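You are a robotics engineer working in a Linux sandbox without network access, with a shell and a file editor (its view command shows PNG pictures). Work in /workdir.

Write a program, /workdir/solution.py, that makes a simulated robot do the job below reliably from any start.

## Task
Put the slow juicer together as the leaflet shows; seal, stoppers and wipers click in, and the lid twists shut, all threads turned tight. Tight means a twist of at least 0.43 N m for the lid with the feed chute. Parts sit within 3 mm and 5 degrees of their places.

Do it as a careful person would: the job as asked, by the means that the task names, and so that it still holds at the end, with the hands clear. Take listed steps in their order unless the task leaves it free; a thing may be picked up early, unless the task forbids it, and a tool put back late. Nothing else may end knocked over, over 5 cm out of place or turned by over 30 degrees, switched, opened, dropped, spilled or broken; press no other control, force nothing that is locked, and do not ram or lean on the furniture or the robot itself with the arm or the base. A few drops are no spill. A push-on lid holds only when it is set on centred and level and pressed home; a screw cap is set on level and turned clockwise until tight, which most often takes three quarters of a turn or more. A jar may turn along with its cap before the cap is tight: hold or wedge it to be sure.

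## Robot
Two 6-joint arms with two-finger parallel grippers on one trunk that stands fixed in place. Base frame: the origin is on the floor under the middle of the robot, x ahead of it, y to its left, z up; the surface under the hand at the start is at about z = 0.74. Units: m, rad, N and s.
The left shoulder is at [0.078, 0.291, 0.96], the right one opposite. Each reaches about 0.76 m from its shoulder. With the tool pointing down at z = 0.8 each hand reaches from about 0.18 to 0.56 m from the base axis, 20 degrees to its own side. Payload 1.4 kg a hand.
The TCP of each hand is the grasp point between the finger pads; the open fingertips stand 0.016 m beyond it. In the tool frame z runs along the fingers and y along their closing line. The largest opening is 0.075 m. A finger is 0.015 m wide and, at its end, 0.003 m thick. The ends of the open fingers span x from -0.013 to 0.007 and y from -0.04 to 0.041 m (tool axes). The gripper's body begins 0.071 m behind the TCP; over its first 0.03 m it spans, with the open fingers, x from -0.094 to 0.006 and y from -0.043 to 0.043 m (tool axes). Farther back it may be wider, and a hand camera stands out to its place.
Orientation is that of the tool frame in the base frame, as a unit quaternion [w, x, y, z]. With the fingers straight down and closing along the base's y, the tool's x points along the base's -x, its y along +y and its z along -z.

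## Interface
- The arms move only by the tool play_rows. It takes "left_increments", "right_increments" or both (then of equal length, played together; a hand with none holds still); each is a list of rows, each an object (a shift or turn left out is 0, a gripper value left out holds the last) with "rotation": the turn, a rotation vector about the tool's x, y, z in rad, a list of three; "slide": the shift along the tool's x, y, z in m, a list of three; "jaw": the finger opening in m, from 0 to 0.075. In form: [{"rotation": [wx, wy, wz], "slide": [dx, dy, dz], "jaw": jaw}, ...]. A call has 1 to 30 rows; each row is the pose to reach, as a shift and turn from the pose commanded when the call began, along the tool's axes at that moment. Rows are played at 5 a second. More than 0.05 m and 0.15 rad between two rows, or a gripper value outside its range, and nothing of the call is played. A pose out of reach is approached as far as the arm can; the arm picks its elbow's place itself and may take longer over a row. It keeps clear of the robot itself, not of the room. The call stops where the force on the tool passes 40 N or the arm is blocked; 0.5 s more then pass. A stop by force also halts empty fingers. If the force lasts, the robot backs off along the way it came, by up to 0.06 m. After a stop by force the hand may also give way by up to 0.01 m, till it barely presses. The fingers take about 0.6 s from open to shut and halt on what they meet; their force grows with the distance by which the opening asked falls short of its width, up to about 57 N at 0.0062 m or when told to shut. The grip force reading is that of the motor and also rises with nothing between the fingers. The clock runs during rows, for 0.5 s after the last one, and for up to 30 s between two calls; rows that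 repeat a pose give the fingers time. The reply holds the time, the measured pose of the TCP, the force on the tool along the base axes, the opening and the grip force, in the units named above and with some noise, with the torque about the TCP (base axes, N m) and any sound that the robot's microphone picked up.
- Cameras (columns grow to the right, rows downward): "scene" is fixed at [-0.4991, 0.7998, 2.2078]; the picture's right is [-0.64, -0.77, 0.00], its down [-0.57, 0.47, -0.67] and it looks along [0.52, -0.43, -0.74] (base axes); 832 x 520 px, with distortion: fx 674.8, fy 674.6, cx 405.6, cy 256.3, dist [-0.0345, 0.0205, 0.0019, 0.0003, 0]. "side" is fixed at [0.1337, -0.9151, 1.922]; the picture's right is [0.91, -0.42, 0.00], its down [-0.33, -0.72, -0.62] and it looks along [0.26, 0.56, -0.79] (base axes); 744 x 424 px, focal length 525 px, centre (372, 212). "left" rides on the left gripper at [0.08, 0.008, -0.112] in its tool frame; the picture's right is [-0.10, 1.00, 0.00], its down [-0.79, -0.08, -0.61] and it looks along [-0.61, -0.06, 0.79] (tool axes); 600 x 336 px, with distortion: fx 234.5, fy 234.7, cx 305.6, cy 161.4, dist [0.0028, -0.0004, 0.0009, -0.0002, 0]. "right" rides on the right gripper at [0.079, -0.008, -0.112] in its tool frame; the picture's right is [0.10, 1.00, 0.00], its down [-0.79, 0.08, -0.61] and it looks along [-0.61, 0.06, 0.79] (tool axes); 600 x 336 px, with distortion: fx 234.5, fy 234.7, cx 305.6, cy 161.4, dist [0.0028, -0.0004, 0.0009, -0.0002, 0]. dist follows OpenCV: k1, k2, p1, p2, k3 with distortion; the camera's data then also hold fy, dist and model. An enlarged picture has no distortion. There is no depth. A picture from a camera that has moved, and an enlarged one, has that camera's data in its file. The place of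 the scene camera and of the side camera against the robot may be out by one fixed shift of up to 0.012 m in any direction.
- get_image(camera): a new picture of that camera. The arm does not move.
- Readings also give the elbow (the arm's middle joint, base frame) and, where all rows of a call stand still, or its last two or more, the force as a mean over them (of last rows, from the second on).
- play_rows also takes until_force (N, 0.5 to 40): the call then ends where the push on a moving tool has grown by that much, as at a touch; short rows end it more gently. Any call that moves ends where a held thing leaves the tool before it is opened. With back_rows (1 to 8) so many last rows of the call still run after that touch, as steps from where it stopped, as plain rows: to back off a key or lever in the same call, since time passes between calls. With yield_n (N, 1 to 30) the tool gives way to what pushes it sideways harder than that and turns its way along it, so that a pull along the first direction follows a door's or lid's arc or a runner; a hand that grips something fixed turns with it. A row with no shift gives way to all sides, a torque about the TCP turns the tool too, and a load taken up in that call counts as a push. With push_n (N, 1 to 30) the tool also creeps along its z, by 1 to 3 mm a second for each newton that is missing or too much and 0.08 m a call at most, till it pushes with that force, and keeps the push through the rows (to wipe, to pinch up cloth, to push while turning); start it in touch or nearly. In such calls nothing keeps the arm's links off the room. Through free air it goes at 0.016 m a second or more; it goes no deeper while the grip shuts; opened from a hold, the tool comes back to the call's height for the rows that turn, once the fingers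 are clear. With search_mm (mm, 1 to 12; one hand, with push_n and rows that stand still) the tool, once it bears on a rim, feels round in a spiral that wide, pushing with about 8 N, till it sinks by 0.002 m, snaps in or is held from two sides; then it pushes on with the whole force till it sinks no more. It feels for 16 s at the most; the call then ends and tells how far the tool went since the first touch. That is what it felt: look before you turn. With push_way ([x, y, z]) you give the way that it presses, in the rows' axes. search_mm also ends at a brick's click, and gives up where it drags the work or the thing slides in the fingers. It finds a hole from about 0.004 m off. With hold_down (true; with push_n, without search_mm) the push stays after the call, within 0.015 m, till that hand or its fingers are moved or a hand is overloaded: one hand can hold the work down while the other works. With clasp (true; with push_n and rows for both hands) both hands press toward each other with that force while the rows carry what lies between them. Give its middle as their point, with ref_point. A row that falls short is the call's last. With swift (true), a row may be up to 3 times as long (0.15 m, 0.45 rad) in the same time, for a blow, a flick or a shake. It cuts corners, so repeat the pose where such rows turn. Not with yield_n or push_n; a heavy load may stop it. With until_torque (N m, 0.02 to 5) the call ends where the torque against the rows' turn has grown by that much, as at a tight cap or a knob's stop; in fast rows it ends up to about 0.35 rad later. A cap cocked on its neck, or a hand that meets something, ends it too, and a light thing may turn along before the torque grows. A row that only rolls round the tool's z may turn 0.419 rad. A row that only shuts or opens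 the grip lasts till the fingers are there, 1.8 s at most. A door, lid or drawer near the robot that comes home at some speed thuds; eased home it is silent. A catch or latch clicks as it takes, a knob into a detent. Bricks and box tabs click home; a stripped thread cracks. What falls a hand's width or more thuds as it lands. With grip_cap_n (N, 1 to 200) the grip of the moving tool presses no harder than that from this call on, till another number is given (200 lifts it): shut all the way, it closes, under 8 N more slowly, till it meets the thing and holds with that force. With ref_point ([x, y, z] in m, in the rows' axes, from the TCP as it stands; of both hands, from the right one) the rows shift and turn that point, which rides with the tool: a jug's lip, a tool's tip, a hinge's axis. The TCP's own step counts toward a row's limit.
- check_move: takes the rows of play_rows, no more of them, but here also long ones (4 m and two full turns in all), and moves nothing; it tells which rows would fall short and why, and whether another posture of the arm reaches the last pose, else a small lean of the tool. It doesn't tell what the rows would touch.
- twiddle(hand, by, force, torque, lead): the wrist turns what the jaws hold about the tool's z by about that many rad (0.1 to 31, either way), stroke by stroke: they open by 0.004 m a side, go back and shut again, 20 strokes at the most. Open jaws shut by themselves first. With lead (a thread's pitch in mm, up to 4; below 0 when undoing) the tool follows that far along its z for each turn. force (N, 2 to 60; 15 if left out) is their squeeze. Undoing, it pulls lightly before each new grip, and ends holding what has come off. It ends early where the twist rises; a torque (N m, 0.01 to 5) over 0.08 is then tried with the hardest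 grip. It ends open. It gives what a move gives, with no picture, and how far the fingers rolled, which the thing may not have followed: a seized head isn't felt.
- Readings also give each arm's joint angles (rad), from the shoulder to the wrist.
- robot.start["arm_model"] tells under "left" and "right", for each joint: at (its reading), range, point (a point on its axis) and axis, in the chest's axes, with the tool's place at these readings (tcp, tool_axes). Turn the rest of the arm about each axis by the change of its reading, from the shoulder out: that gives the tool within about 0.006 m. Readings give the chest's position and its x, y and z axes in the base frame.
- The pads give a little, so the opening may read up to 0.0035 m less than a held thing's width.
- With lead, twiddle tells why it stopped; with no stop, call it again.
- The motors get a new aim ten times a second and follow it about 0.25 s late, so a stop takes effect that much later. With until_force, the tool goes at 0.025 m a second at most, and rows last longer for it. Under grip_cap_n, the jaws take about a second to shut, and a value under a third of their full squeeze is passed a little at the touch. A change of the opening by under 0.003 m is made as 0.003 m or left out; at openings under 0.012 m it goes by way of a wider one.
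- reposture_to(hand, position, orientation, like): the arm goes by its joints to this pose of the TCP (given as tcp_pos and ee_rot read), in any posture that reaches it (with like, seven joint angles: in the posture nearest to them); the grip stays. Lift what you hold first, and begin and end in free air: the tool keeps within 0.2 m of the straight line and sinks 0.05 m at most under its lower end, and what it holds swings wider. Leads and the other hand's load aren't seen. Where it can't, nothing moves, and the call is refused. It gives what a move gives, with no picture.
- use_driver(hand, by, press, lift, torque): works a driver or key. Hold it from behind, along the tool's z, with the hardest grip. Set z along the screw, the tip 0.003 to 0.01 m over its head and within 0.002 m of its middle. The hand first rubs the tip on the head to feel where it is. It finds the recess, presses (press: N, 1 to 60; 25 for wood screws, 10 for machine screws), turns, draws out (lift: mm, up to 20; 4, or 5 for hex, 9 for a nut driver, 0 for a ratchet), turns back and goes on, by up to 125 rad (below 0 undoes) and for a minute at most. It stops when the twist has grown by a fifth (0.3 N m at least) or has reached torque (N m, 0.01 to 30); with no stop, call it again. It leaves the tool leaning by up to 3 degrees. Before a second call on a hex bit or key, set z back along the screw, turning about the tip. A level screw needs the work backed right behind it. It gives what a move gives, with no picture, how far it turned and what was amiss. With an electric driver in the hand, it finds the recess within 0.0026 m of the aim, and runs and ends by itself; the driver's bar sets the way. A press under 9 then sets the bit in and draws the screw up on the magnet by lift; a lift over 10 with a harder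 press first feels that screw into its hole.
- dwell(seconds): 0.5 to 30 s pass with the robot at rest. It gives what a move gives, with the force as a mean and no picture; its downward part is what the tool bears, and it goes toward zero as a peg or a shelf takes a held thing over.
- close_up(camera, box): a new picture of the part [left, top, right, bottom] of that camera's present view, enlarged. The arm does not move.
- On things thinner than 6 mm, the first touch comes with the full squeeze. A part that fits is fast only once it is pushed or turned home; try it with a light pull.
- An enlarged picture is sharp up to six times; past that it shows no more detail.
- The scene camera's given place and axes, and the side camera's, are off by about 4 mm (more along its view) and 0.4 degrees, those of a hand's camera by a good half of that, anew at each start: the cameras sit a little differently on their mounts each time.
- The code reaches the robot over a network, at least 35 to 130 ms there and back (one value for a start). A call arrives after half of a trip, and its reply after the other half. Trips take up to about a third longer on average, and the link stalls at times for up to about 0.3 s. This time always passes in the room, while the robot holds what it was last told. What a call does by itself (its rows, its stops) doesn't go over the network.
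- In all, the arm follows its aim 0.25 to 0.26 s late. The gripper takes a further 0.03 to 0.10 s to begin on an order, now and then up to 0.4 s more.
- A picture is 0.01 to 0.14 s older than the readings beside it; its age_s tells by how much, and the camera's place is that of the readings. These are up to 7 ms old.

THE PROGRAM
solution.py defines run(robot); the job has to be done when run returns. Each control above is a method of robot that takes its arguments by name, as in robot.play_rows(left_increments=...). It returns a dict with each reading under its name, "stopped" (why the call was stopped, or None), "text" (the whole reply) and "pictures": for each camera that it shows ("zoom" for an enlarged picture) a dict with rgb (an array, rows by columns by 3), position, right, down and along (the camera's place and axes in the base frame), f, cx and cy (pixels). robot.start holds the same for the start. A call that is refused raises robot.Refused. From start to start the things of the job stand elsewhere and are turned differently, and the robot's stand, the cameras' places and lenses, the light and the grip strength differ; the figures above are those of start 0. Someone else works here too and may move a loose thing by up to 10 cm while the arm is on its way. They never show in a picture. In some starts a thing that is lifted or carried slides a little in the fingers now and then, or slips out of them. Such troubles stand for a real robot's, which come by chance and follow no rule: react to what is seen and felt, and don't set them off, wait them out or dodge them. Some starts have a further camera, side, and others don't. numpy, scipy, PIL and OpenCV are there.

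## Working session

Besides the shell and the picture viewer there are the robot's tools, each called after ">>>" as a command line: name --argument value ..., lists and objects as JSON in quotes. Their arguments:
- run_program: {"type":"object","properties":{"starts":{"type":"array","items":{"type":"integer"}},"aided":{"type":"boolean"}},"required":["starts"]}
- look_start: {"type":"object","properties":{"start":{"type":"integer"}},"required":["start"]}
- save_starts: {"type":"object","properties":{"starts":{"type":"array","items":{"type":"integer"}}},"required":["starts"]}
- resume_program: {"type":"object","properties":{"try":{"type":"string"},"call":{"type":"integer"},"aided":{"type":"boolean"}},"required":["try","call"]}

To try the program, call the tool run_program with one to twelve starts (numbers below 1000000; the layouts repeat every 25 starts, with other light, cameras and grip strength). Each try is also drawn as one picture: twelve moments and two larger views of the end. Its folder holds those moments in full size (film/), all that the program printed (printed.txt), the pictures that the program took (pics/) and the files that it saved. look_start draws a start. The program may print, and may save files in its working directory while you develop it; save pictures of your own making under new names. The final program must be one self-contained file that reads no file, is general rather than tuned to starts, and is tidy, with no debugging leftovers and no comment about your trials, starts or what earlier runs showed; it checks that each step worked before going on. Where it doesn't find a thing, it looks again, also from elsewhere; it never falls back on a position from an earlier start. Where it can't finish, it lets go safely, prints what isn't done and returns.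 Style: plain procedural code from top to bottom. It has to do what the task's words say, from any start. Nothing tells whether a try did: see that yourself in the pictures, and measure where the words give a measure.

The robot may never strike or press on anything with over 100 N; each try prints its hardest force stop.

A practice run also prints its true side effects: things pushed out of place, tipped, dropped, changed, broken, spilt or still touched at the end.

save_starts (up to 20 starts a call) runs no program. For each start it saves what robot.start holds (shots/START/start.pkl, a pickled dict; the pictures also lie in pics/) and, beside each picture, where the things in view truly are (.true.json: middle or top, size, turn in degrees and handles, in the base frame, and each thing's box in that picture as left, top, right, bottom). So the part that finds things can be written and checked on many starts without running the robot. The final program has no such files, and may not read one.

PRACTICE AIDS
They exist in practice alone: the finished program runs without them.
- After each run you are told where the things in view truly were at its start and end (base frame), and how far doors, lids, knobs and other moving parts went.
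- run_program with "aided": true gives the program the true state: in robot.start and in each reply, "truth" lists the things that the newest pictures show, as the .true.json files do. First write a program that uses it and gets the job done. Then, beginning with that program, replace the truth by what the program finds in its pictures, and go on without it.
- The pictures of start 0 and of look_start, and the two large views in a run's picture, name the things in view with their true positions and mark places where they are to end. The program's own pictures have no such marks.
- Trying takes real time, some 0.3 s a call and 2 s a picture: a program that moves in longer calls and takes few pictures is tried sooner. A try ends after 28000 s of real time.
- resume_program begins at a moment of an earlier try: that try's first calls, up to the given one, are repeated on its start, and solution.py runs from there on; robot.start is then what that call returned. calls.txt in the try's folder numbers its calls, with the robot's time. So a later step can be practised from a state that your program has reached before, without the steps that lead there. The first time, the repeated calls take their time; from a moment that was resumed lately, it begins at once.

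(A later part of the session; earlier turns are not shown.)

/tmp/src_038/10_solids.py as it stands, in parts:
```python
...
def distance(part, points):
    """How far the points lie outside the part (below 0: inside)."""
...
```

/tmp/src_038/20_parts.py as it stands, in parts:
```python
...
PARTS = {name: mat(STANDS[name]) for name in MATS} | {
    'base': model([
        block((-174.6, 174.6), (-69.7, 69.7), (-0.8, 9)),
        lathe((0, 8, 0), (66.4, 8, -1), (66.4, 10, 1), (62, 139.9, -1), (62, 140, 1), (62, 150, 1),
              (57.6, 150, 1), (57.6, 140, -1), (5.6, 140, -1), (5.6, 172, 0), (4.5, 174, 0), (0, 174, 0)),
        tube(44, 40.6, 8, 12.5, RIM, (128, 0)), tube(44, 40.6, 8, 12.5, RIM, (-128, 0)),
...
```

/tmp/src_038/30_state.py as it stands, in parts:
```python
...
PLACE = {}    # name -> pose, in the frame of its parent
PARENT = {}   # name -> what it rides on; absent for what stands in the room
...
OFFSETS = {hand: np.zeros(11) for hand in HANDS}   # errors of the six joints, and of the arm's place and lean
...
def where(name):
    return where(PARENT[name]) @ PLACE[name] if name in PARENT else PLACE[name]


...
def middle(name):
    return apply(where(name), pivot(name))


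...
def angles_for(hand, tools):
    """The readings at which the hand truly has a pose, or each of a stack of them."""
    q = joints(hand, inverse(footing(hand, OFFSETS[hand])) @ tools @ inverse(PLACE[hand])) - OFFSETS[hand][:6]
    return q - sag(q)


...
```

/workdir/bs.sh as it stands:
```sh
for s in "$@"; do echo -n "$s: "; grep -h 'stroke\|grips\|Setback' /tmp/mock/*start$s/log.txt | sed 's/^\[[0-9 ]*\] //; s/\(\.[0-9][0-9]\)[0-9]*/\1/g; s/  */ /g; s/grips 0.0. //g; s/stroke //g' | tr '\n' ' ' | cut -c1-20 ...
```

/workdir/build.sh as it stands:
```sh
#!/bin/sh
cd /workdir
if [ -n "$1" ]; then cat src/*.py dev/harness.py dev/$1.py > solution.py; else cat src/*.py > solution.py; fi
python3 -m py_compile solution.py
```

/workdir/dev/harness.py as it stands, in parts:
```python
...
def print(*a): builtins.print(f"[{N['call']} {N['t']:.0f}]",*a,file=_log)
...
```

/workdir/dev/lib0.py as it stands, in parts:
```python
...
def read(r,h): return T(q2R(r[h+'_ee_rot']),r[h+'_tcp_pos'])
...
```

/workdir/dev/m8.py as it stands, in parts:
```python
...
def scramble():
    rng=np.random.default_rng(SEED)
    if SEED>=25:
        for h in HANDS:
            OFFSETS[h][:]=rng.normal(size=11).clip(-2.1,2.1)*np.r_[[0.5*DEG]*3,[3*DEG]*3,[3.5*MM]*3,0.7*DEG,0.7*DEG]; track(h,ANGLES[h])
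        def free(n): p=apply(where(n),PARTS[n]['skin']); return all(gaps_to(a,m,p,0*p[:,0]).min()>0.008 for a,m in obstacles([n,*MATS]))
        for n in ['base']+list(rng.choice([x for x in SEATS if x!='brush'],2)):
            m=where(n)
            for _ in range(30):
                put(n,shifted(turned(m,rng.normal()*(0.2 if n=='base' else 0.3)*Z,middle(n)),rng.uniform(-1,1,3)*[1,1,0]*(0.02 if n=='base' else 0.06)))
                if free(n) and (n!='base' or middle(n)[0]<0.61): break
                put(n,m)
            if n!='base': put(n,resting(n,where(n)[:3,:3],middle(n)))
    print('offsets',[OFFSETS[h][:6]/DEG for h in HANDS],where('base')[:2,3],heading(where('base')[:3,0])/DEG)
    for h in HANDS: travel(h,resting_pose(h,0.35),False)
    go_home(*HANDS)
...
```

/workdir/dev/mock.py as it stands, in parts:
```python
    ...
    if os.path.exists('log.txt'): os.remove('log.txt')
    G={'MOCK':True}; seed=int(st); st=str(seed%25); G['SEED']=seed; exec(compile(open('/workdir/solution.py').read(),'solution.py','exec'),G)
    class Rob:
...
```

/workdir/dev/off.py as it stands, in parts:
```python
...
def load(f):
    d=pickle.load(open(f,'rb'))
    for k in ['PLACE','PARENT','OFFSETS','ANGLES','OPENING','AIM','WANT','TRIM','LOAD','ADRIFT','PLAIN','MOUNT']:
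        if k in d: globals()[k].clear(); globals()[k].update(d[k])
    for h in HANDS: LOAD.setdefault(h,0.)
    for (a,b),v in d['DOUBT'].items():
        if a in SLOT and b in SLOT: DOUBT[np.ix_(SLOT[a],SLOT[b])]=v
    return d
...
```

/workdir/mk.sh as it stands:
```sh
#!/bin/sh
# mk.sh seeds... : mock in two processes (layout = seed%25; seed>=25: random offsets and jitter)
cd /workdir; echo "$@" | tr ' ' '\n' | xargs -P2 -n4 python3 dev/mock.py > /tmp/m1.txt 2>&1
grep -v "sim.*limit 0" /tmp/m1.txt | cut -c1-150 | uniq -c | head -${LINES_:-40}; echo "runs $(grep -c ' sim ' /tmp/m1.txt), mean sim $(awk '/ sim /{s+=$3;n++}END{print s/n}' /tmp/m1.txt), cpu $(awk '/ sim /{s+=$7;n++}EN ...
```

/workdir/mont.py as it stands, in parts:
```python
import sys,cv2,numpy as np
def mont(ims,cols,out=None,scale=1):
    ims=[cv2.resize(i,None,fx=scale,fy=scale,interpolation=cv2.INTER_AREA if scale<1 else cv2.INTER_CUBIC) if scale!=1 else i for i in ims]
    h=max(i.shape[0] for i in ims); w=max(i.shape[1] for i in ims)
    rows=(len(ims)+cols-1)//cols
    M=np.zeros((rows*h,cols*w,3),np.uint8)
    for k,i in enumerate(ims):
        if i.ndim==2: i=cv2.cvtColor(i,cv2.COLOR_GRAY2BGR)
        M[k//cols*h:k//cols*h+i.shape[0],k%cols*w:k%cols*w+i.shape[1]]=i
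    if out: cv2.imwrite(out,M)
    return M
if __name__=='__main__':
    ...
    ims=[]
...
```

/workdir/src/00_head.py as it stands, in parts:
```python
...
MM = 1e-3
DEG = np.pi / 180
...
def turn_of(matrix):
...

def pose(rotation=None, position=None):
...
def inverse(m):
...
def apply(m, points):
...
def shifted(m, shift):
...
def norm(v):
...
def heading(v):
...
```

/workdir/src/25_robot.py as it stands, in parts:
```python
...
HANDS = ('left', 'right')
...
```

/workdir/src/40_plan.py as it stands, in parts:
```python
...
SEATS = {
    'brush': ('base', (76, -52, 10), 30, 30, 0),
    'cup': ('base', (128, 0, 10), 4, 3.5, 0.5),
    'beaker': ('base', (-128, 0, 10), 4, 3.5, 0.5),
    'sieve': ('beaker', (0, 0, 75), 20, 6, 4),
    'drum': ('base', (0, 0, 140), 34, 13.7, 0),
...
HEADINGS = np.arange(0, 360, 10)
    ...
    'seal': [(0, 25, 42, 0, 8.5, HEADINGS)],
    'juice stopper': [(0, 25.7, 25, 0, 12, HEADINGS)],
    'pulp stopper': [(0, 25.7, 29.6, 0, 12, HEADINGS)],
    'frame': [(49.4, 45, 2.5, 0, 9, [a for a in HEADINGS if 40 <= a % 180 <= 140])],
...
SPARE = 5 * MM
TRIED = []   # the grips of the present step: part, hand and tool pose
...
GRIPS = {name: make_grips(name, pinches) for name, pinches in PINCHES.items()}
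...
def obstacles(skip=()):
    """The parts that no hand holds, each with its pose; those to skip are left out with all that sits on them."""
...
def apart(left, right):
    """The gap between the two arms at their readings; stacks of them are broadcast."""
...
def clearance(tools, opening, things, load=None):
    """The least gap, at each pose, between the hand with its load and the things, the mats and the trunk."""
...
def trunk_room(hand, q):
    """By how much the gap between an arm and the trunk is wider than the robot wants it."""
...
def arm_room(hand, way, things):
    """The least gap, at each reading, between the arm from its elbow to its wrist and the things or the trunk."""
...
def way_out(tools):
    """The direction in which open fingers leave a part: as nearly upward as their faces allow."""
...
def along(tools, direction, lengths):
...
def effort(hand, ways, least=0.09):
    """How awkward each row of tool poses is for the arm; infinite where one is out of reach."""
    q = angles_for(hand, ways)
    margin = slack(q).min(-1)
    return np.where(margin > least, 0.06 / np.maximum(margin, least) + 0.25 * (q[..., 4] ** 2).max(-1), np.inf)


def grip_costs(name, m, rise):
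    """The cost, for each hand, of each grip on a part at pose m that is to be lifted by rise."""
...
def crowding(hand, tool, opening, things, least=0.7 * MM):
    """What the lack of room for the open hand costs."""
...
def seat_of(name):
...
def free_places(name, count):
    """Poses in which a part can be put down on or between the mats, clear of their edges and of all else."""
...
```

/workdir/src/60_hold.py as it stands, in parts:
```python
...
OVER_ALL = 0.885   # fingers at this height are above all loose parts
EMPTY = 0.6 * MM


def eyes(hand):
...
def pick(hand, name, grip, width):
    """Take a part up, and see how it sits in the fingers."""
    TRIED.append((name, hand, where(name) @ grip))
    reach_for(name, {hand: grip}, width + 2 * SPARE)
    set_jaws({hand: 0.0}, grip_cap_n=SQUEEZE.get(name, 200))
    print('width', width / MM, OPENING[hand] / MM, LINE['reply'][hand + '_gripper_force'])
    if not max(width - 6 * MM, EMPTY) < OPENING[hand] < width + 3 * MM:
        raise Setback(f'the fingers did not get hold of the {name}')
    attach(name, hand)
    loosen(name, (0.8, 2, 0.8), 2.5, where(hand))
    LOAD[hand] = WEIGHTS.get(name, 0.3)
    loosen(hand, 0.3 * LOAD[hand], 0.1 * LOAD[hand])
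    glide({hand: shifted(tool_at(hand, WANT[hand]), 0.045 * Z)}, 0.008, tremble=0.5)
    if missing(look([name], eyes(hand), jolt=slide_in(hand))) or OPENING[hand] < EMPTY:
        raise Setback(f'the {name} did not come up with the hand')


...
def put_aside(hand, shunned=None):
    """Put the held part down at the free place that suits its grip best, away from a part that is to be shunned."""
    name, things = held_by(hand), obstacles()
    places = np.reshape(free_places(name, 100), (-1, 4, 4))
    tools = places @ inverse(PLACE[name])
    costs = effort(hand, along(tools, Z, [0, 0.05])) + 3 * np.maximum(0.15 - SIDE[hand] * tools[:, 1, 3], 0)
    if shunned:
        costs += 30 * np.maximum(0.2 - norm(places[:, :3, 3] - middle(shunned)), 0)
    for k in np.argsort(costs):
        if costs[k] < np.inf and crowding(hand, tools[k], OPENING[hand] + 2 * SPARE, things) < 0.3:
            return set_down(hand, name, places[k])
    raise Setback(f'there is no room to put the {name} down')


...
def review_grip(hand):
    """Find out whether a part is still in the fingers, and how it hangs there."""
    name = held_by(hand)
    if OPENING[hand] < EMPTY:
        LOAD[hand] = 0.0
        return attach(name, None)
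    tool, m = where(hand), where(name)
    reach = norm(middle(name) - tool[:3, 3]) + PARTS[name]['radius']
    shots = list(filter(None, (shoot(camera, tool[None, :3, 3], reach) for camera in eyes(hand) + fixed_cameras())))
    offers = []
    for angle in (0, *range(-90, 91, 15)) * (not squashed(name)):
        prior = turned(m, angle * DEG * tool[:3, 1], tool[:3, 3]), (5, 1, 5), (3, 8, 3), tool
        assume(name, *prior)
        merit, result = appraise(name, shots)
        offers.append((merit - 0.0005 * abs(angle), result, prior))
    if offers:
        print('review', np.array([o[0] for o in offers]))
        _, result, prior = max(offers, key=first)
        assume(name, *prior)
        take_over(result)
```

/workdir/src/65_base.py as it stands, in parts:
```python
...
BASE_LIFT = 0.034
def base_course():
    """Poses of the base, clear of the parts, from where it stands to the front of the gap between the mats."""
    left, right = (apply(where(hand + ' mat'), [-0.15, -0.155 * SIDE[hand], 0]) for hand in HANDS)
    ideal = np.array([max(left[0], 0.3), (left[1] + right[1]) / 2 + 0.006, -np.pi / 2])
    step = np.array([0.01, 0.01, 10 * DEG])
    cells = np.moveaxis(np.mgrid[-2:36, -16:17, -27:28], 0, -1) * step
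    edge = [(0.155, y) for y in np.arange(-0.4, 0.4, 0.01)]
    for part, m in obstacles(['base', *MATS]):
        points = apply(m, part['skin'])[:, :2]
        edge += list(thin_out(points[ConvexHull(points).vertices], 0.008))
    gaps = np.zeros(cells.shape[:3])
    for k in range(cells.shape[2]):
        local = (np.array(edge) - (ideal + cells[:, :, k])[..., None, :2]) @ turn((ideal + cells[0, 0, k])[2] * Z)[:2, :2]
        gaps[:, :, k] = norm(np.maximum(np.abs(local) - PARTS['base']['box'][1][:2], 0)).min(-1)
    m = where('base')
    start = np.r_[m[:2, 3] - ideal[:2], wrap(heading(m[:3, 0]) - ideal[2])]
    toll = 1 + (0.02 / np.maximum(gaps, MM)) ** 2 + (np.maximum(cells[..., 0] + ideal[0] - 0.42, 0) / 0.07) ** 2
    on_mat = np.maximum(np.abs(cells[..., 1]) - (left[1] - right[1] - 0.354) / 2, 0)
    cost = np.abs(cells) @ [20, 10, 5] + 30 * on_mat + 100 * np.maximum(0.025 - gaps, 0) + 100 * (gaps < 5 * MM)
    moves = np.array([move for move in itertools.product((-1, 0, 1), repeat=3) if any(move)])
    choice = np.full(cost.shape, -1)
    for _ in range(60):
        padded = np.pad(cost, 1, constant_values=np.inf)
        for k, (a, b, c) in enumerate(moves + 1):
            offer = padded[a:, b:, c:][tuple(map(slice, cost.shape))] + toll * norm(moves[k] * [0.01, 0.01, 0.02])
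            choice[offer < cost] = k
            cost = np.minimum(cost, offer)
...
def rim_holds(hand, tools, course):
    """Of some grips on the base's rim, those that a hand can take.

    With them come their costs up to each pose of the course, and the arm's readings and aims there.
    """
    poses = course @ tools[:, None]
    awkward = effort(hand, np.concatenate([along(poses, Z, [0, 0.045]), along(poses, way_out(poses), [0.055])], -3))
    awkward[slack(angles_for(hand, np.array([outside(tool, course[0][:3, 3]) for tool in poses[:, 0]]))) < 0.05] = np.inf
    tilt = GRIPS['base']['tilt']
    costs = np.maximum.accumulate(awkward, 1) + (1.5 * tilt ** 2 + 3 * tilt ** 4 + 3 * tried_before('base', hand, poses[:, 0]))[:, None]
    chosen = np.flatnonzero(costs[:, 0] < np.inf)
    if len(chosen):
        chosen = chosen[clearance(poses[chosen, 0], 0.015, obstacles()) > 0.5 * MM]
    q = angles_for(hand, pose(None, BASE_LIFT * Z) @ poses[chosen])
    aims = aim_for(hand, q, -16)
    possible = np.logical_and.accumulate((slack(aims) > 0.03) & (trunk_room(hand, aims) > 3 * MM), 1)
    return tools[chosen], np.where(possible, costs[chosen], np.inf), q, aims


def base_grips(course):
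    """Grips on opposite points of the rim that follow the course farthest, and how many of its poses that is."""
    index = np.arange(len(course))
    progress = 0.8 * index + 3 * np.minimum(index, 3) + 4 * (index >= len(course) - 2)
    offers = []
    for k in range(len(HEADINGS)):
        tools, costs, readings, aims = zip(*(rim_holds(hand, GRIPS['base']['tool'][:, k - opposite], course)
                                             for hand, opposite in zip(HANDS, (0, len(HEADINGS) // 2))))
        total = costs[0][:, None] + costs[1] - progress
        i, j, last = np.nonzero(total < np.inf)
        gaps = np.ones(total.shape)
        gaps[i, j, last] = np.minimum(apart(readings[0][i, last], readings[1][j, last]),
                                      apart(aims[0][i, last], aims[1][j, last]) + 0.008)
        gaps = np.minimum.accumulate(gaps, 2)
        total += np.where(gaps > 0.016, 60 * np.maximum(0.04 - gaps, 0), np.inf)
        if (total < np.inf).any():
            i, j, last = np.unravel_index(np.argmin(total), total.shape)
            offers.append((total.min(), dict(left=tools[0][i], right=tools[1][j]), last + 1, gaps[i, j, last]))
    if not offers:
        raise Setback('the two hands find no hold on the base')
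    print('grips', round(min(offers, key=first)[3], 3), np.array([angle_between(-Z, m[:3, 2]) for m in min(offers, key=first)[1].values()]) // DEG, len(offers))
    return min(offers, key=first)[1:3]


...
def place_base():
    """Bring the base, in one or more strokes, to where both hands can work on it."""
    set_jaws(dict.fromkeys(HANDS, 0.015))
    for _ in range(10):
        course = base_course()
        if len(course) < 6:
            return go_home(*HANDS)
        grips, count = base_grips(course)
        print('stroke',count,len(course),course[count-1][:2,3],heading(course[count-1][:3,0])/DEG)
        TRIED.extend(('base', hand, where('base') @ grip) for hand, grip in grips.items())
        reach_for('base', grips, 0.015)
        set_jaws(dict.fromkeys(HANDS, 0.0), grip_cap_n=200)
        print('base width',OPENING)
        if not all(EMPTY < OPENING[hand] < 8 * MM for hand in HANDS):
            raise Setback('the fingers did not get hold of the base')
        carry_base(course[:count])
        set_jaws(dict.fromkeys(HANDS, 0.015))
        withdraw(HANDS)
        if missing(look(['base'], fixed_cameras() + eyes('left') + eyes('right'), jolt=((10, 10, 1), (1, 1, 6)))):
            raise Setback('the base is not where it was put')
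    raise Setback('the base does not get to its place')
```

```bash
cd /workdir && cat > /tmp/e.py <<'E'
from dev.ed import *
sub('40','''    return np.where(margin > least, 0.06 / np.maximum(margin, least) + 0.25 * (q[..., 4] ** 2).max(-1), np.inf)''',
'''    strain = 0.05 / np.maximum(margin, least)
    return np.where(margin > least, strain + 3 * strain ** 2 + 0.25 * (q[..., 4] ** 2).max(-1), np.inf)''')
sub('65','max(left[0], 0.3)','max(left[0], 0.32)')
sub('65','''    cost = np.abs(cells) @ [20, 10, 5] + 30 * on_mat''','''    cost = np.abs(cells) @ [20, 10, 8] - 3 * cells[..., 2] + 30 * on_mat''')
sub('65','''        if len(course) < 6:
''','''        if len(course) < 6 and -8 * DEG < turn_of(course[0] @ inverse(course[-1]))[2] < 16 * DEG:
''')
sub('60','''    places = np.reshape(free_places(name, 100), (-1, 4, 4))
''','''    places = np.reshape(free_places(name, 100) + [FOUND_AT[name]] * (name == 'brush'), (-1, 4, 4))
''')
sub('60','''    TRIED.append((name, hand, where(name) @ grip))
''','''    TRIED.append((name, hand, where(name) @ grip))
    FOUND_AT.setdefault(name, where(name))
''')
sub('60','''EMPTY = 0.6 * MM
''','''EMPTY = 0.6 * MM
FOUND_AT = {}      # name -> where a part was first taken up
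''')
E
python3 /tmp/e.py; grep -B3 LIMIT /tmp/mock/000_start42/log.txt | cut -c1-150; cat > /tmp/a.py <<'E'
exec(open('/workdir/dev/off.py').read())
load('/tmp/mock/000_start51/fail1.pkl')
name='pulp stopper'
gaps = {each: distance(PARTS[each], apply(inverse(where(each)), middle(name)[None]))[0] for each in SEATS if each in PLACE and each not in PARENT and each not in (name, 'brush')}
print({k:(round(v,3),middle(k)) for k,v in gaps.items() if v<0.2})
each='wiper 2'
grips, m, things = GRIPS[each], where(each), obstacles([each])
costs = grip_costs(each, m, 0.045)
for side, kind, k in list(zip(*np.unravel_index(np.argsort(costs, None)[:100], costs.shape)))[:12]:
    hand, grip, width = HANDS[side], grips['tool'][kind, k], grips['width'][kind]
    print(hand,round(costs[side,kind,k],2),crowding(hand, m @ grip, width + 2 * SPARE, things),arm_room(hand,[angles_for(hand,m@grip)],things))
E
python3 /tmp/a.py
```

```text
[27 47] carry [33.55 32.78] [array([ 1.02, -0.81,  0.45]), array([1.34, 0.16, 1.22])] {'left': 0.003, 'right': 0.003}
[28 50] carry [33.89 32.87] [array([ 0.44, -0.49,  0.11]), array([0.62, 1.08, 1.13])] {'left': 0.003, 'right': 0.003}
[29 52] carry [33.93 33.31] [array([ 0.3 , -0.42,  0.07]), array([0.44, 1.16, 0.69])] {'left': 0.003, 'right': 0.003}
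[31 57]   !! LIMIT meet (np.float64(0.028867658959684267), np.float64(-0.0018992246191013862))
[32 58]   !! LIMIT meet (np.float64(0.028867658959684267), np.float64(-0.0018992246191013862))
{}
left 0.08 0.0 [0.05]
left 0.08 0.0 [0.05]
left 0.08 0.0 [0.05]
left 0.08 0.0 [0.05]
left 0.09 0.0 [0.05]
left 0.09 0.0 [0.05]
left 0.09 0.0 [0.05]
left 0.1 0.0 [0.06]
left 0.11 0.0 [0.05]
left 0.11 0.0 [0.05]
left 0.12 0.0 [0.05]
left 0.12 0.0 [0.06]
```

```bash
cd /workdir && sed -n '/^def distance/,/^def [a-z]*(.*/p' src/10_solids.py | head -22
```

```text
def distance(part, points):
    """How far the points lie outside the part (below 0: inside)."""
    best = np.full(len(points), np.inf)
    for solid in part['solids']:
        if 'rz' in solid:
            p = points - solid['at']
            a = solid['rz']
            dr, dz = (np.roll(a, -1, 0) - a).T
            r, z = np.hypot(p[:, 0], p[:, 1])[:, None] - a[:, 0], p[:, 2:] - a[:, 1]
            share = np.clip((r * dr + z * dz) / (dr * dr + dz * dz), 0, 1)
            gap = np.sqrt(((r - share * dr) ** 2 + (z - share * dz) ** 2).min(1))
            crossings = ((z < 0) != (z < dz)) & (r < dr * z / (dz + 1e-12))
            gap[crossings.sum(1) % 2 == 1] *= -1
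        else:
            gap = (points @ solid['planes'][:, :3].T + solid['planes'][:, 3]).max(1)
        best = np.minimum(best, gap)
    return best
```

```bash
cd /workdir && cat > /tmp/a.py <<'E'
exec(open('/workdir/dev/off.py').read())
load('/tmp/mock/000_start51/fail1.pkl')
n='pulp stopper'; m=where(n); print(m[:3,3],m[:3,2]); cs=grip_costs(n,m,0.045); g=GRIPS[n]; th=obstacles([n])
for h,kind,k in zip(*np.nonzero(np.isfinite(cs))):
    t=m@g['tool'][kind,k]
    if kind%2==0 and abs(t[2,1])<0.2: print(h,round(g['tilt'][kind]/DEG),k,t[:3,2],round(cs[h,kind,k],1),(clearance(along(t,way_out(t),[0,0.012,0.03,0.05]),g['width'][kind]+0.01,th).min()/MM).round(1),(arm_room(HANDS[h],[angles_for(HANDS[h],t)],th)/MM).round())
E
python3 /tmp/a.py
```

```text
[0.24 0.19 0.75] [ 0.77 -0.5   0.41]
0 20 26 [-0.64  0.34 -0.69] 1.5 -13.8 [-37.]
0 20 27 [-0.6   0.39 -0.69] 1.4 -11.3 [-37.]
0 20 28 [-0.57  0.44 -0.69] 1.5 -14.9 [-37.]
0 30 26 [-0.54  0.25 -0.8 ] 0.4 -14.0 [-33.]
0 30 27 [-0.49  0.32 -0.81] 0.4 -11.4 [-32.]
0 30 28 [-0.45  0.4  -0.8 ] 0.4 -12.6 [-33.]
0 40 26 [-0.43  0.15 -0.89] 0.2 -10.5 [-37.]
0 40 27 [-0.37  0.24 -0.9 ] 0.2 -10.4 [-40.]
0 40 28 [-0.31  0.33 -0.89] 0.2 -12.9 [-39.]
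0 50 26 [-0.31  0.04 -0.95] 0.1 -12.8 [-20.]
0 50 27 [-0.23  0.15 -0.96] 0.1 -12.8 [-35.]
0 50 28 [-0.16  0.26 -0.95] 0.1 -11.7 [-40.]
0 60 26 [-0.17 -0.07 -0.98] 0.1 -10.6 [-34.]
0 60 27 [-0.09  0.06 -0.99] 0.1 -9.8 [-43.]
0 60 28 [-0.01  0.19 -0.98] 0.1 -9.6 [-50.]
0 70 26 [-0.04 -0.17 -0.98] 0.1 -7.3 [-13.]
0 70 27 [ 0.06 -0.04 -1.  ] 0.1 -8.7 [-24.]
0 70 28 [ 0.14  0.1  -0.98] 0.1 -8.3 [-27.]
0 80 26 [ 0.1  -0.27 -0.96] 0.2 -15.2 [-6.]
0 80 27 [ 0.2  -0.13 -0.97] 0.2 -21.8 [-21.]
0 80 28 [ 0.29  0.01 -0.96] 0.2 -26.6 [-34.]
1 -80 10 [ 0.29  0.01 -0.96] 0.9 -38.8 [-29.]
1 -70 10 [ 0.14  0.1  -0.98] 0.7 -26.4 [-10.]
1 -60 10 [-0.01  0.19 -0.98] 0.6 -12.1 [10.]
1 -50 10 [-0.16  0.26 -0.95] 0.6 -12.4 [29.]
1 -40 9 [-0.37  0.24 -0.9 ] 1.4 -12.0 [14.]
1 -40 10 [-0.31  0.33 -0.89] 0.6 -9.5 [27.]
1 -30 9 [-0.49  0.32 -0.81] 1.3 -9.4 [-11.]
1 -30 10 [-0.45  0.4  -0.8 ] 0.7 -9.9 [-0.]
1 -20 9 [-0.6   0.39 -0.69] 1.4 -12.7 [-26.]
1 -20 10 [-0.57  0.44 -0.69] 0.9 -13.0 [-26.]
1 -10 9 [-0.69  0.45 -0.56] 1.7 -10.9 [-43.]
1 -10 10 [-0.68  0.48 -0.56] 1.2 -11.6 [-46.]
1 20 28 [-0.57  0.44 -0.69] 1.3 -14.9 [-53.]
1 30 27 [-0.49  0.32 -0.81] 1.4 -11.4 [-38.]
1 30 28 [-0.45  0.4  -0.8 ] 0.9 -12.6 [-42.]
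1 40 27 [-0.37  0.24 -0.9 ] 1.1 -10.4 [-41.]
1 40 28 [-0.31  0.33 -0.89] 0.7 -12.9 [-42.]
1 50 27 [-0.23  0.15 -0.96] 1.1 -12.8 [-23.]
1 50 28 [-0.16  0.26 -0.95] 0.6 -11.7 [-22.]
1 60 27 [-0.09  0.06 -0.99] 1.3 -9.8 [-7.]
1 60 28 [-0.01  0.19 -0.98] 0.5 -9.6 [-10.]
1 70 28 [ 0.14  0.1  -0.98] 0.5 -8.3 [-24.]
1 80 28 [ 0.29  0.01 -0.96] 0.6 -26.6 [-42.]
```

```bash
cd /workdir && cat > /tmp/e.py <<'E'
from dev.ed import *
sub('40',"""    'juice stopper': [(0, 25.7, 25, 0, 12, HEADINGS)],
    'pulp stopper': [(0, 25.7, 29.6, 0, 12, HEADINGS)],""","""    'juice stopper': [(0, 25.7, 25, 0, 12, HEADINGS), (12.5, 12.85, 25.7, 90, 17, HEADINGS)],
    'pulp stopper': [(0, 25.7, 29.6, 0, 12, HEADINGS), (14.8, 12.85, 25.7, 90, 19, HEADINGS)],""")
sub('60',"distance(PARTS[each], apply(inverse(where(each)), middle(name)[None]))[0]","norm(apply(where(each), PARTS[each]['skin']) - middle(name)).min()")
sub('65','''(trunk_room(hand, aims) > 3 * MM), 1)''','''(trunk_room(hand, np.array([low, aims])).min(0) > 3 * MM), 1)''')
sub('65','''    q = angles_for(hand, pose(None, BASE_LIFT * Z) @ poses[chosen])
''','''    low, q = (angles_for(hand, pose(None, height * Z) @ poses[chosen]) for height in (0, BASE_LIFT))
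''')
E
python3 /tmp/e.py; sed -n 50,82p src/20_parts.py | grep -A2 "stopper\|'seal'" | cut -c1-160; ./build.sh m8 && time ./mk.sh 51 32 54 42 76 $(seq 77 87)
```

```text
    'seal': model([plug(16.4, 21, 14.8, 25, 7)], 2),
    'juice stopper': model([plug(7.5, 12.45, 12, 25.7)], 1.5),
    'pulp stopper': model([plug(9.7, 14.8, 12, 25.7)], 1.5),
    'frame': model([tube(59, 38.9, 0, 5), tube(50.4, 48.3, 40, 45, (0, 0, 0, 0))] + [
        solid for s in (-1, 1) for solid in (
      3 77 the hands cannot get at the seal
      1 GAVE UP ('seal',)
      3 51 the hands cannot get at the pulp stopper
      1 GAVE UP ('juice stopper', 'pulp stopper')
      3 81 the two hands find no hold on the base
      1 GAVE UP ('base',)
runs 16, mean sim 863.5, cpu 50.25
real	7m59.797s
user	13m37.996s
sys	0m3.086s
```

```bash
cd /workdir && cat > /tmp/a.py <<'E'
exec(open('/workdir/dev/off.py').read())
print({n:(GRIPS[n]['tilt']/DEG).round().astype(int).tolist()[30:] for n in ['pulp stopper']})
load('/tmp/mock/000_start77/fail1.pkl'); n='seal'; m=where(n); print(m[:3,3],m[:3,2], np.isfinite(grip_costs(n,m,0.045)).sum(), np.isfinite(grip_costs(n,shifted(seat_of(n),0.004*Z),0.084)).sum(), where('base')[:2,3])
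print([(k,middle(k)[:2]) for k in PLACE if k in SEATS and k!=n and norm(middle(k)-middle(n))<0.15])
cs=grip_costs(n,m,0.045); g=GRIPS[n]; th=obstacles([n])
c=[(crowding(HANDS[h],m@g['tool'][kind,k],g['width'][kind]+0.01,th),round(g['tilt'][kind]/DEG),k) for h,kind,k in list(zip(*np.nonzero(np.isfinite(cs))))[::7]]; print(sorted(c)[:5])
load('/tmp/mock/000_start81/fail1.pkl'); print(where('base')[:2,3],heading(where('base')[:3,0])/DEG,{h:OFFSETS[h][:6]/DEG for h in HANDS})
c=base_course()
for k in range(0,36):
    tools, costs, readings, aims = zip(*(rim_holds(hand, GRIPS['base']['tool'][:, k - opposite], c) for hand, opposite in zip(HANDS, (0, 18))))
    if not all(map(len,tools)): 
        if any(map(len,tools)): print(k,[len(t) for t in tools],end=';')
        continue
    total = costs[0][:, None] + costs[1]
    g1=apart(readings[0][:,None],readings[1][None]); g2=apart(aims[0][:,None],aims[1][None])
    print('\n',k,[len(t) for t in tools],[int(np.isfinite(x).sum(1).max()) for x in costs],(np.where(np.isfinite(total),g1,-1).max((0,1))*1e3).round()[:4],(np.where(np.isfinite(total),g2,-1).max((0,1))*1e3).round()[:4])
E
python3 /tmp/a.py; grep -h "PART\|via\|direct" /tmp/mock/000_start77/log.txt | tail -12 | cut -c1-120
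```

```text
{'pulp stopper': [70, 75, 80, -80, -80, -75, -75, -70, -70, -65, -65, -60, -60, -55, -55, -50, -50, -45, -45, -40, -40, -35, -35, -30, -30, -25, -25, -20, -20, -15, -15, -10, -10, -5, -5, 0, 0, 5, 5, 10, 10, 15, 15, 20, 20, 25, 25, 30, 30, 35, 35, 40, 40, 45, 45, 50, 50, 55, 55, 60, 60, 65, 65, 70, 70, 75, 75, 80, 80]}
[0.17 0.41 0.74] [0. 0. 1.] 558 480 [ 0.32 -0.07]
[]
[(inf, -80, np.int64(16)), (inf, -80, np.int64(28)), (inf, -75, np.int64(15)), (inf, -75, np.int64(22)), (inf, -75, np.int64(35))]
[ 0.58 -0.06] 8.502563080207619 {'left': array([ 0.28,  0.39, -0.36,  1.5 ,  3.69,  0.13]), 'right': array([ 0.69,  0.16, -0.91,  1.22,  2.09,  0.54])}
0 [0, 10];1 [1, 0];2 [2, 0];
 3 [3, 3] [20, 14] [-11. -12. -12. -11.] [ 9. 10. 11.  8.]

 4 [3, 12] [21, 18] [2. 2. 2. 1.] [ 0. -0. -0.  0.]

 5 [3, 9] [22, 18] [22. 22. 22. 22.] [8. 8. 8. 7.]
6 [0, 9];7 [0, 9];8 [0, 9];9 [0, 8];10 [0, 8];
 11 [3, 7] [26, 23] [-6. -7. -8. -8.] [ 7.  6.  2. -0.]
12 [0, 7];13 [0, 5];14 [0, 4];15 [0, 2];16 [2, 0];17 [5, 0];18 [6, 0];19 [6, 0];20 [6, 0];21 [6, 0];22 [6, 0];23 [5, 0];24 [4, 0];25 [3, 0];26 [1, 0];29 [0, 8];30 [0, 9];31 [0, 10];32 [0, 10];33 [0, 10];34 [0, 10];35 [0, 13];[181 297] direct drum 1.5221361178806299
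[181 297] PART drum left seat True tilts [25. 25.] [ 0.32 -0.07  0.88] [-0. -0.  1.]
[210 343] direct seal inf
[210 343] via seal inf None
[227 371] direct seal inf
[227 371] via seal inf None
[244 398] direct seal inf
[244 398] via seal inf None
[246 401] direct seal inf
[246 401] via seal inf None
[248 404] direct seal inf
[248 404] via seal inf None
```

```bash
cd /workdir && grep -h "bear" runs/03[568]*/log.txt | sed 's/np.float64//g; s/\(\.[0-9]\)[0-9]*/\1/g; s/^\[[0-9 ]*\] bear//' | tr '\n' ' ' | sed "s/'left'://g; s/'right'://g" | cut -c1-1500; cat > /tmp/e.py <<'E'
from dev.ed import *
sub('65','''along(poses, way_out(poses), [0.055])], -3))''','''along(poses, way_out(poses), [0.055])], -3), 0.06)''')
sub('65','''    offers = []
    for k in range(len(HEADINGS)):
        tools, costs, readings, aims = zip(*(rim_holds(hand, GRIPS['base']['tool'][:, k - opposite], course)
                                             for hand, opposite in zip(HANDS, (0, len(HEADINGS) // 2))))
        total = costs[0][:, None] + costs[1] - progress
''','''    left, right = ([rim_holds(hand, tools, course) for tools in GRIPS['base']['tool'].swapaxes(0, 1)] for hand in HANDS)
    offers = []
    for k, askew in itertools.product(range(len(left)), range(-2, 3)):
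        tools, costs, readings, aims = zip(left[k], right[k - len(right) // 2 + askew])
        total = costs[0][:, None] + costs[1] + 2 * askew ** 2 - progress
''')
sub('65','''        i, j, last = np.nonzero(total < np.inf)
''','''        i, j, last = np.nonzero(np.minimum.accumulate(total[..., ::-1], 2)[..., ::-1] < min(map(first, offers), default=np.inf))
''')
sub('65','''        gaps = np.ones(total.shape)
''','''        gaps = np.zeros(total.shape)
''')
sub('65','''aims[1][j, last]) + 0.008)''','''aims[1][j, last]) + 0.012)''')
sub('65','''last + 1, gaps[i, j, last]))''','''last + 1, gaps[i, j, last], askew))''')
sub('65','''// DEG, len(offers))''','''// DEG, min(offers, key=first)[4])''')
sub('65','''Grips on opposite points''','''Grips on about opposite points''')
sub('dev/m8.py',"(n!='base' or middle(n)[0]<0.61)","(middle(n)[0]<0.61 if n=='base' else middle(n)[0]>min(0.26,m[0,3]))")
E
python3 /tmp/e.py; ./build.sh m8 && time UNTIL=base ./mk.sh 81 106 131 156 31 56 39 64 89 114 139 164 44 69 94 119 30 55 80 105 36 61 86 111; sh bs.sh 81 106 131 156 31 56 39 64 89 114 139 164 44 69 94 119 30 55 80 105 36 61 86 111 | sed 's/\[ *0\.[^]]*\] [-0-9.]*/|/g'
```

```text
 [1.7  1.9] { 12.5,  12.5}  [-0.7   3.1] { 12.5,  12.5}  [-0.4  1.8] { 12.5,  12.5}  [1.3 4.0] { 12.5,  12.5}  [-1.0  1.6] { (12.8),  (13.5)}  [-0.6  0.3 ] { 12.5,  12.5}  [-1.0  0.6] { 12.5,  12.5}  [0.8 2.3] { 12.5,  12.5}  [-0.8  3.7] { 12.5,  12.5}  [-0.0  3.6] { 12.5,  12.5}  [2.4 0.8] { 12.5,  12.5}  [3.0 3.1] { 12.5,  12.5} 
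runs 24, mean sim 91.9167, cpu 7.95833
81: [55. 30.] 1 13 26 | [ 3. 40.] 0 9 14 | [15. 35.] 0 6 6 | 
106: [60. 30.] 1 13 24 | [ 5. 55.] 0 13 13 | 
131: [70. 40.] 1 20 25 | [30. 15.] 0 7 7 | 
156: [60. 35.] 1 14 26 | [60. 20.] 1 13 13 | 
31: [35. 60.] 2 23 23 | 
56: [55. 35.] 1 11 25 | [25. 50.] 0 4 15 | [40. 20.] 0 4 13 | [25. 50.] 0 7 11 | [35. 20.] 0 6 6 | 
39: [40. 65.] 2 24 24 | 
64: [40. 65.] 1 25 25 | 
89: [35. 55.] 2 25 25 | 
114: [40. 60.] 2 24 24 | 
139: [40. 65.] 1 26 26 | 
164: [35. 60.] 1 24 24 | 
44: [30. 60.] 1 21 21 | 
69: [35. 60.] 1 22 22 | 
94: [30. 65.] 1 22 22 | 
119: [35. 65.] 1 24 24 | 
30: [40. 70.] 1 20 20 | 
55: [30. 60.] 1 21 21 | 
80: [35. 65.] 2 22 22 | 
105: [35. 70.] 1 17 22 | [15. 40.] 0 6 6 | 
36: [55. 15.] 0 17 23 | [35. 5.] 0 8 8 | 
61: [70. 3.] 0 19 22 | [25. 5.] 0 5 5 | 
86: [60. 30.] 1 20 24 | [35. 10.] 0 6 6 | 
111: [60. 25.] 1 19 24 | [35. 5.] 0 7 7 | 
real	2m2.462s
user	3m41.584s
sys	0m6.544s
```

```bash
cd /workdir && sed -i 's/2 \* askew \*\* 2/3 * askew ** 2/' src/65_base.py; for d in runs/03[568]*; do echo "$d $(grep -h 'END real' $d/log.txt) $(grep -c close_up $d/calls.txt)"; done; grep -h "stopped\|left the tool" runs/038_start67/log.txt | head -3 | cut -c1-200; grep -B12 "left the tool" runs/038_start67/log.txt | grep -v settle | cut -c1-130 | tail -9; ./build.sh m7
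```

```text
runs/035_start50 [1491 1491] END real 2165 cpu 192 820
runs/035_start53 [1672 1492] END real 2020 cpu 208 923
runs/036_start57 [1548 1451] END real 2445 cpu 177 833
runs/036_start58 [787 812] END real 1060 cpu 203 361
runs/036_start68 [1602 1466] END real 2597 cpu 216 897
runs/036_start78 [1609 1407] END real 2347 cpu 186 906
runs/038_start56 [922 757] END real 1104 cpu 167 474
runs/038_start58 [789 718] END real 1058 cpu 198 349
runs/038_start66 [1596 1546] END real 2206 cpu 223 856
runs/038_start67 [2411 2148] END real 3354 cpu 324 1307
[2042 1847]   !! play_rows stopped in row 8 (right hand): the held thing left the tool; the commanded pose is now the measured one [('stopped in row 8 (right hand)', 'the held thing left the tool; the
[2042 1847] Setback: the right hand was stopped on its way.
[2034 1832]   ov151 ri lid:0.50[-0.  0. -0.]
[2034 1832] above 1.6739695716199134
[2035 1835] at 3.2661582233830138
[2036 1838] at 1.9025070896097853
[2037 1840] at 0.8606860518975176
[2038 1842] width 44.8 45.199999999999996 51.3
[2040 1844]   jolt lid 0.51 0.52 
[2040 1844]   ov152 ri lid:0.52[-0.7 -0.5  0.2]
[2042 1847]   !! play_rows stopped in row 8 (right hand): the held thing left the tool; the commanded pose is now the measured one
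```

```bash
cd /workdir && sed -i "s#open('/workdir/solution.py')#open(os.environ.get('SOL','/tmp/mock_solution.py'))#" dev/mock.py && sed -i 's#^cd /workdir; echo#cd /workdir; cat src/*.py dev/harness.py dev/m8.py > /tmp/mock_solution.py; echo#' mk.sh; (nohup nice ./mk.sh $(seq 88 94) $(seq 100 119) $(seq 125 144) $(seq 150 169) $(seq 175 194) $(seq 200 219) > /tmp/mock_out.txt 2>&1 &) ; sleep 1; echo started
```

```text
started
```

>>> run_program --starts '[39,81,83,82]'

```text
start 39: the program ran to its end; ended at 1869 s after 1960 calls; force stops 0; side effects: none; picture: runs/040_start39/film.png
truly, at the start (base frame, m): juicer motor base middle [0.602, 0.037, 0.827], turned -2.0 degrees; juice beaker middle [0.553, -0.245, 0.795], turned -89.0 degrees; foam sieve middle [0.455, -0.371, 0.762], turned -89.0 degrees; pulp cup middle [0.56, -0.355, 0.8], turned -89.0 degrees; cleaning brush middle [0.387, -0.284, 0.765], turned 1.0 degrees; juicing drum middle [0.707, 0.319, 0.786], turned -91.0 degrees; wiper frame middle [0.514, 0.488, 0.77], turned 106.0 degrees; steel strainer middle [0.511, 0.224, 0.777], turned -170.0 degrees; auger middle [0.389, -0.47, 0.773], turned 13.0 degrees; feed funnel middle [0.769, -0.427, 0.764], turned -100.0 degrees; food pusher middle [0.551, -0.461, 0.797], turned 113.0 degrees; shaft seal middle [0.394, 0.485, 0.757], turned -101.0 degrees; juice stopper middle [0.402, 0.39, 0.761], turned 160.0 degrees; pulp stopper middle [0.453, 0.366, 0.761], turned -112.0 degrees; silicone wiper middle [0.422, 0.267, 0.775], turned -91.0 degrees; silicone wiper middle [0.421, 0.212, 0.775], turned -91.0 degrees
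truly, at the end (base frame, m): juicer motor base middle [0.449, -0.021, 0.83], turned -95.0 degrees; juice beaker middle [0.455, 0.107, 0.798], turned -59.0 degrees; foam sieve middle [0.455, 0.107, 0.84], turned -12.0 degrees; pulp cup middle [0.433, -0.148, 0.808], turned -45.0 degrees; cleaning brush middle [0.387, -0.096, 0.817], turned 76.0 degrees; juicing drum middle [0.451, -0.019, 0.921], turned -96.0 degrees; wiper frame middle [0.445, -0.017, 0.92], turned 82.0 degrees; steel strainer middle [0.445, -0.017, 0.927], turned 152.0 degrees; auger middle [0.446, -0.019, 0.933], turned 80.0 degrees; feed funnel middle [0.445, -0.016, 1.03], turned -59.0 degrees; food pusher middle [0.445, -0.015, 1.014], turned 169.0 degrees; shaft seal middle [0.445, -0.018, 0.895], turned 95.0 degrees; juice stopper middle [0.455, 0.078, 0.928], turned 110.0 degrees; pulp stopper middle [0.435, -0.113, 0.932], turned -132.0 degrees; silicone wiper middle [0.453, 0.036, 0.929], turned -98.0 degrees; silicone wiper middle [0.438, -0.069, 0.931], turned -98.0 degrees
[136] setback: the funnel is not to be seen
[235] setback: the funnel is not to be seen
[377] setback: the fingers did not get hold of the base
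[1246] setback: the wiper 1 cannot be brought to its place in this grip
[1295] setback: the wiper 1 cannot be brought to its place in this grip
DONE 1869.0

start 81: the program ran to its end; ended at 1447 s after 1609 calls; force stops 0; side effects: none; picture: runs/040_start81/film.png
truly, at the start (base frame, m): juicer motor base middle [0.566, -0.034, 0.827], turned 9.0 degrees; juice beaker middle [0.569, -0.277, 0.795], turned -101.0 degrees; foam sieve middle [0.442, -0.423, 0.762], turned -83.0 degrees; pulp cup middle [0.545, -0.396, 0.8], turned -83.0 degrees; cleaning brush middle [0.366, -0.344, 0.765], turned 7.0 degrees; juicing drum middle [0.693, 0.296, 0.786], turned -92.0 degrees; wiper frame middle [0.503, 0.426, 0.77], turned -28.0 degrees; steel strainer middle [0.495, 0.237, 0.777], turned -87.0 degrees; auger middle [0.504, -0.531, 0.773], turned 33.0 degrees; feed funnel middle [0.735, -0.447, 0.766], turned 138.0 degrees; food pusher middle [0.388, -0.554, 0.797], turned -91.0 degrees; shaft seal middle [0.308, 0.337, 0.757], turned 138.0 degrees; juice stopper middle [0.433, 0.16, 0.761], turned -177.0 degrees; pulp stopper middle [0.578, 0.221, 0.761], turned -132.0 degrees; silicone wiper middle [0.355, 0.252, 0.775], turned -89.0 degrees; silicone wiper middle [0.356, 0.197, 0.775], turned -89.0 degrees
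truly, at the end (base frame, m): juicer motor base middle [0.388, -0.05, 0.827], turned -88.0 degrees; juice beaker middle [0.38, 0.079, 0.797], turned -68.0 degrees; foam sieve middle [0.379, 0.079, 0.839], turned -2.0 degrees; pulp cup middle [0.387, -0.179, 0.802], turned -47.0 degrees; cleaning brush middle [0.336, -0.135, 0.812], turned 95.0 degrees; juicing drum middle [0.39, -0.05, 0.918], turned -89.0 degrees; wiper frame middle [0.384, -0.049, 0.917], turned -93.0 degrees; steel strainer middle [0.383, -0.049, 0.924], turned -109.0 degrees; auger middle [0.384, -0.05, 0.93], turned 94.0 degrees; feed funnel middle [0.383, -0.05, 1.027], turned -160.0 degrees; food pusher middle [0.383, -0.05, 1.011], turned -12.0 degrees; shaft seal middle [0.384, -0.05, 0.893], turned -15.0 degrees; juice stopper middle [0.383, 0.046, 0.927], turned 176.0 degrees; pulp stopper middle [0.385, -0.146, 0.927], turned 166.0 degrees; silicone wiper middle [0.387, 0.004, 0.927], turned -93.0 degrees; silicone wiper middle [0.381, -0.102, 0.927], turned -93.0 degrees
DONE 1446.7

start 83: the program ran to its end; ended at 1430 s after 1509 calls; force stops 0; side effects: none; picture: runs/040_start83/film.png
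truly, at the start (base frame, m): juicer motor base middle [0.435, 0.008, 0.827], turned -180.0 degrees; juice beaker middle [0.348, -0.229, 0.795], turned -92.0 degrees; foam sieve middle [0.316, -0.367, 0.762], turned -92.0 degrees; pulp cup middle [0.413, -0.369, 0.8], turned 179.0 degrees; cleaning brush middle [0.252, -0.278, 0.765], turned -2.0 degrees; juicing drum middle [0.614, 0.254, 0.786], turned -96.0 degrees; wiper frame middle [0.38, 0.455, 0.77], turned -90.0 degrees; steel strainer middle [0.339, 0.282, 0.777], turned 9.0 degrees; auger middle [0.437, -0.462, 0.773], turned -92.0 degrees; feed funnel middle [0.579, -0.429, 0.766], turned -124.0 degrees; food pusher middle [0.343, -0.575, 0.762], turned 21.0 degrees; shaft seal middle [0.262, 0.544, 0.758], turned -160.0 degrees; juice stopper middle [0.242, 0.428, 0.761], turned 127.0 degrees; pulp stopper middle [0.426, 0.364, 0.761], turned -89.0 degrees; silicone wiper middle [0.257, 0.31, 0.775], turned -90.0 degrees; silicone wiper middle [0.257, 0.255, 0.775], turned -90.0 degrees
truly, at the end (base frame, m): juicer motor base middle [0.323, 0.014, 0.827], turned -88.0 degrees; juice beaker middle [0.314, 0.142, 0.797], turned -6.0 degrees; foam sieve middle [0.314, 0.142, 0.839], turned 60.0 degrees; pulp cup middle [0.322, -0.114, 0.802], turned -119.0 degrees; cleaning brush middle [0.27, -0.067, 0.813], turned 90.0 degrees; juicing drum middle [0.325, 0.015, 0.918], turned -90.0 degrees; wiper frame middle [0.319, 0.016, 0.917], turned -92.0 degrees; steel strainer middle [0.318, 0.016, 0.924], turned -6.0 degrees; auger middle [0.32, 0.015, 0.93], turned -28.0 degrees; feed funnel middle [0.319, 0.015, 1.027], turned -64.0 degrees; food pusher middle [0.32, 0.015, 1.011], turned -166.0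 degrees; shaft seal middle [0.319, 0.016, 0.893], turned 74.0 degrees; juice stopper middle [0.319, 0.112, 0.927], turned -36.0 degrees; pulp stopper middle [0.32, -0.08, 0.927], turned -179.0 degrees; silicone wiper middle [0.32, 0.069, 0.927], turned 88.0 degrees; silicone wiper middle [0.317, -0.037, 0.927], turned -93.0 degrees
DONE 1429.7

start 82: the program ran to its end; ended at 1391 s after 1454 calls; force stops 0; side effects: none; picture: runs/040_start82/film.png
truly, at the start (base frame, m): juicer motor base middle [0.493, 0.039, 0.827], turned 179.0 degrees; juice beaker middle [0.4, -0.174, 0.793], turned 71.0 degrees; foam sieve middle [0.32, -0.37, 0.762], turned -90.0 degrees; pulp cup middle [0.438, -0.321, 0.8], turned 139.0 degrees; cleaning brush middle [0.253, -0.283, 0.765], turned 0.0 degrees; juicing drum middle [0.584, 0.349, 0.786], turned -72.0 degrees; wiper frame middle [0.38, 0.524, 0.77], turned 97.0 degrees; steel strainer middle [0.415, 0.233, 0.777], turned 88.0 degrees; auger middle [0.514, -0.47, 0.773], turned 77.0 degrees; feed funnel middle [0.726, -0.407, 0.758], turned -108.0 degrees; food pusher middle [0.275, -0.57, 0.762], turned -178.0 degrees; shaft seal middle [0.218, 0.52, 0.757], turned 148.0 degrees; juice stopper middle [0.251, 0.222, 0.761], turned 153.0 degrees; pulp stopper middle [0.306, 0.237, 0.761], turned 66.0 degrees; silicone wiper middle [0.259, 0.31, 0.775], turned -90.0 degrees; silicone wiper middle [0.259, 0.255, 0.775], turned -90.0 degrees
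truly, at the end (base frame, m): juicer motor base middle [0.3, 0.008, 0.827], turned -100.0 degrees; juice beaker middle [0.318, 0.133, 0.797], turned 71.0 degrees; foam sieve middle [0.319, 0.132, 0.839], turned -176.0 degrees; pulp cup middle [0.274, -0.118, 0.802], turned -141.0 degrees; cleaning brush middle [0.234, -0.061, 0.813], turned 88.0 degrees; juicing drum middle [0.303, 0.008, 0.918], turned -101.0 degrees; wiper frame middle [0.298, 0.011, 0.917], turned 79.0 degrees; steel strainer middle [0.297, 0.011, 0.924], turned 49.0 degrees; auger middle [0.297, 0.009, 0.93], turned 148.0 degrees; feed funnel middle [0.296, 0.009, 1.027], turned -36.0 degrees; food pusher middle [0.297, 0.009, 1.011], turned -89.0 degrees; shaft seal middle [0.297, 0.01, 0.893], turned -63.0 degrees; juice stopper middle [0.315, 0.104, 0.927], turned -151.0 degrees; pulp stopper middle [0.279, -0.084, 0.927], turned 54.0 degrees; silicone wiper middle [0.308, 0.063, 0.927], turned 79.0 degrees; silicone wiper middle [0.288, -0.042, 0.927], turned -100.0 degrees
DONE 1390.6
```

```bash
cd /workdir; cat /tmp/mock_out.txt; for s in 39 81 83 82; do echo "== $s snaps $(grep -c snap runs/040_start$s/log.txt) $(grep -h 'LID\|END\|grips\|JOLTED' runs/040_start$s/log.txt | sed 's/^\[[0-9 ]*\]//; s/\(\.[0-9][0-9]\)[0-9]*/\1/g; s/  */ /g' | tr '\n' ';' | cut -c1-600)"; grep '!!' runs/040_start$s/log.txt | grep -v snap | cut -c1-200 | head -4; done
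```

```text
      3 105 the hands cannot get at the lid
      1 GAVE UP ('lid',)
      3 101 the hands cannot get at the pulp stopper
      1 GAVE UP ('juice stopper', 'pulp stopper')
      3 176 the hands cannot get at the pulp stopper
      1 GAVE UP ('juice stopper', 'pulp stopper')
runs 107, mean sim 963.813, cpu 57.0467
== 39 snaps 5  grips 0.01 [40. 55.] 1; grips 0.02 [40. 60.] 2; LID True [-0.41 0.24 1.69] [ 0.13 -0. 130.1 ]; END real 2671 cpu 327;
== 81 snaps 5  grips 0.01 [55. 30.] 1; grips 0.02 [ 3. 40.] 0; grips 0.02 [ 5. 35.] 0; LID True [-0.17 0.07 1.84] [ -0.04 -0.15 120.08]; END real 2272 cpu 256;
== 83 snaps 5  grips 0.01 [40. 3.] 0; jolt seal 0.6 0.75 JOLTED; LID True [-1.63 0.66 2.2 ] [ -0.06 -0.05 120.01]; END real 2188 cpu 237;
== 82 snaps 5  grips 0.02 [20. 60.] 1; LID True [-1.16 -0.04 2.08] [ -0.19 -0.05 150.21]; END real 2085 cpu 216;
```

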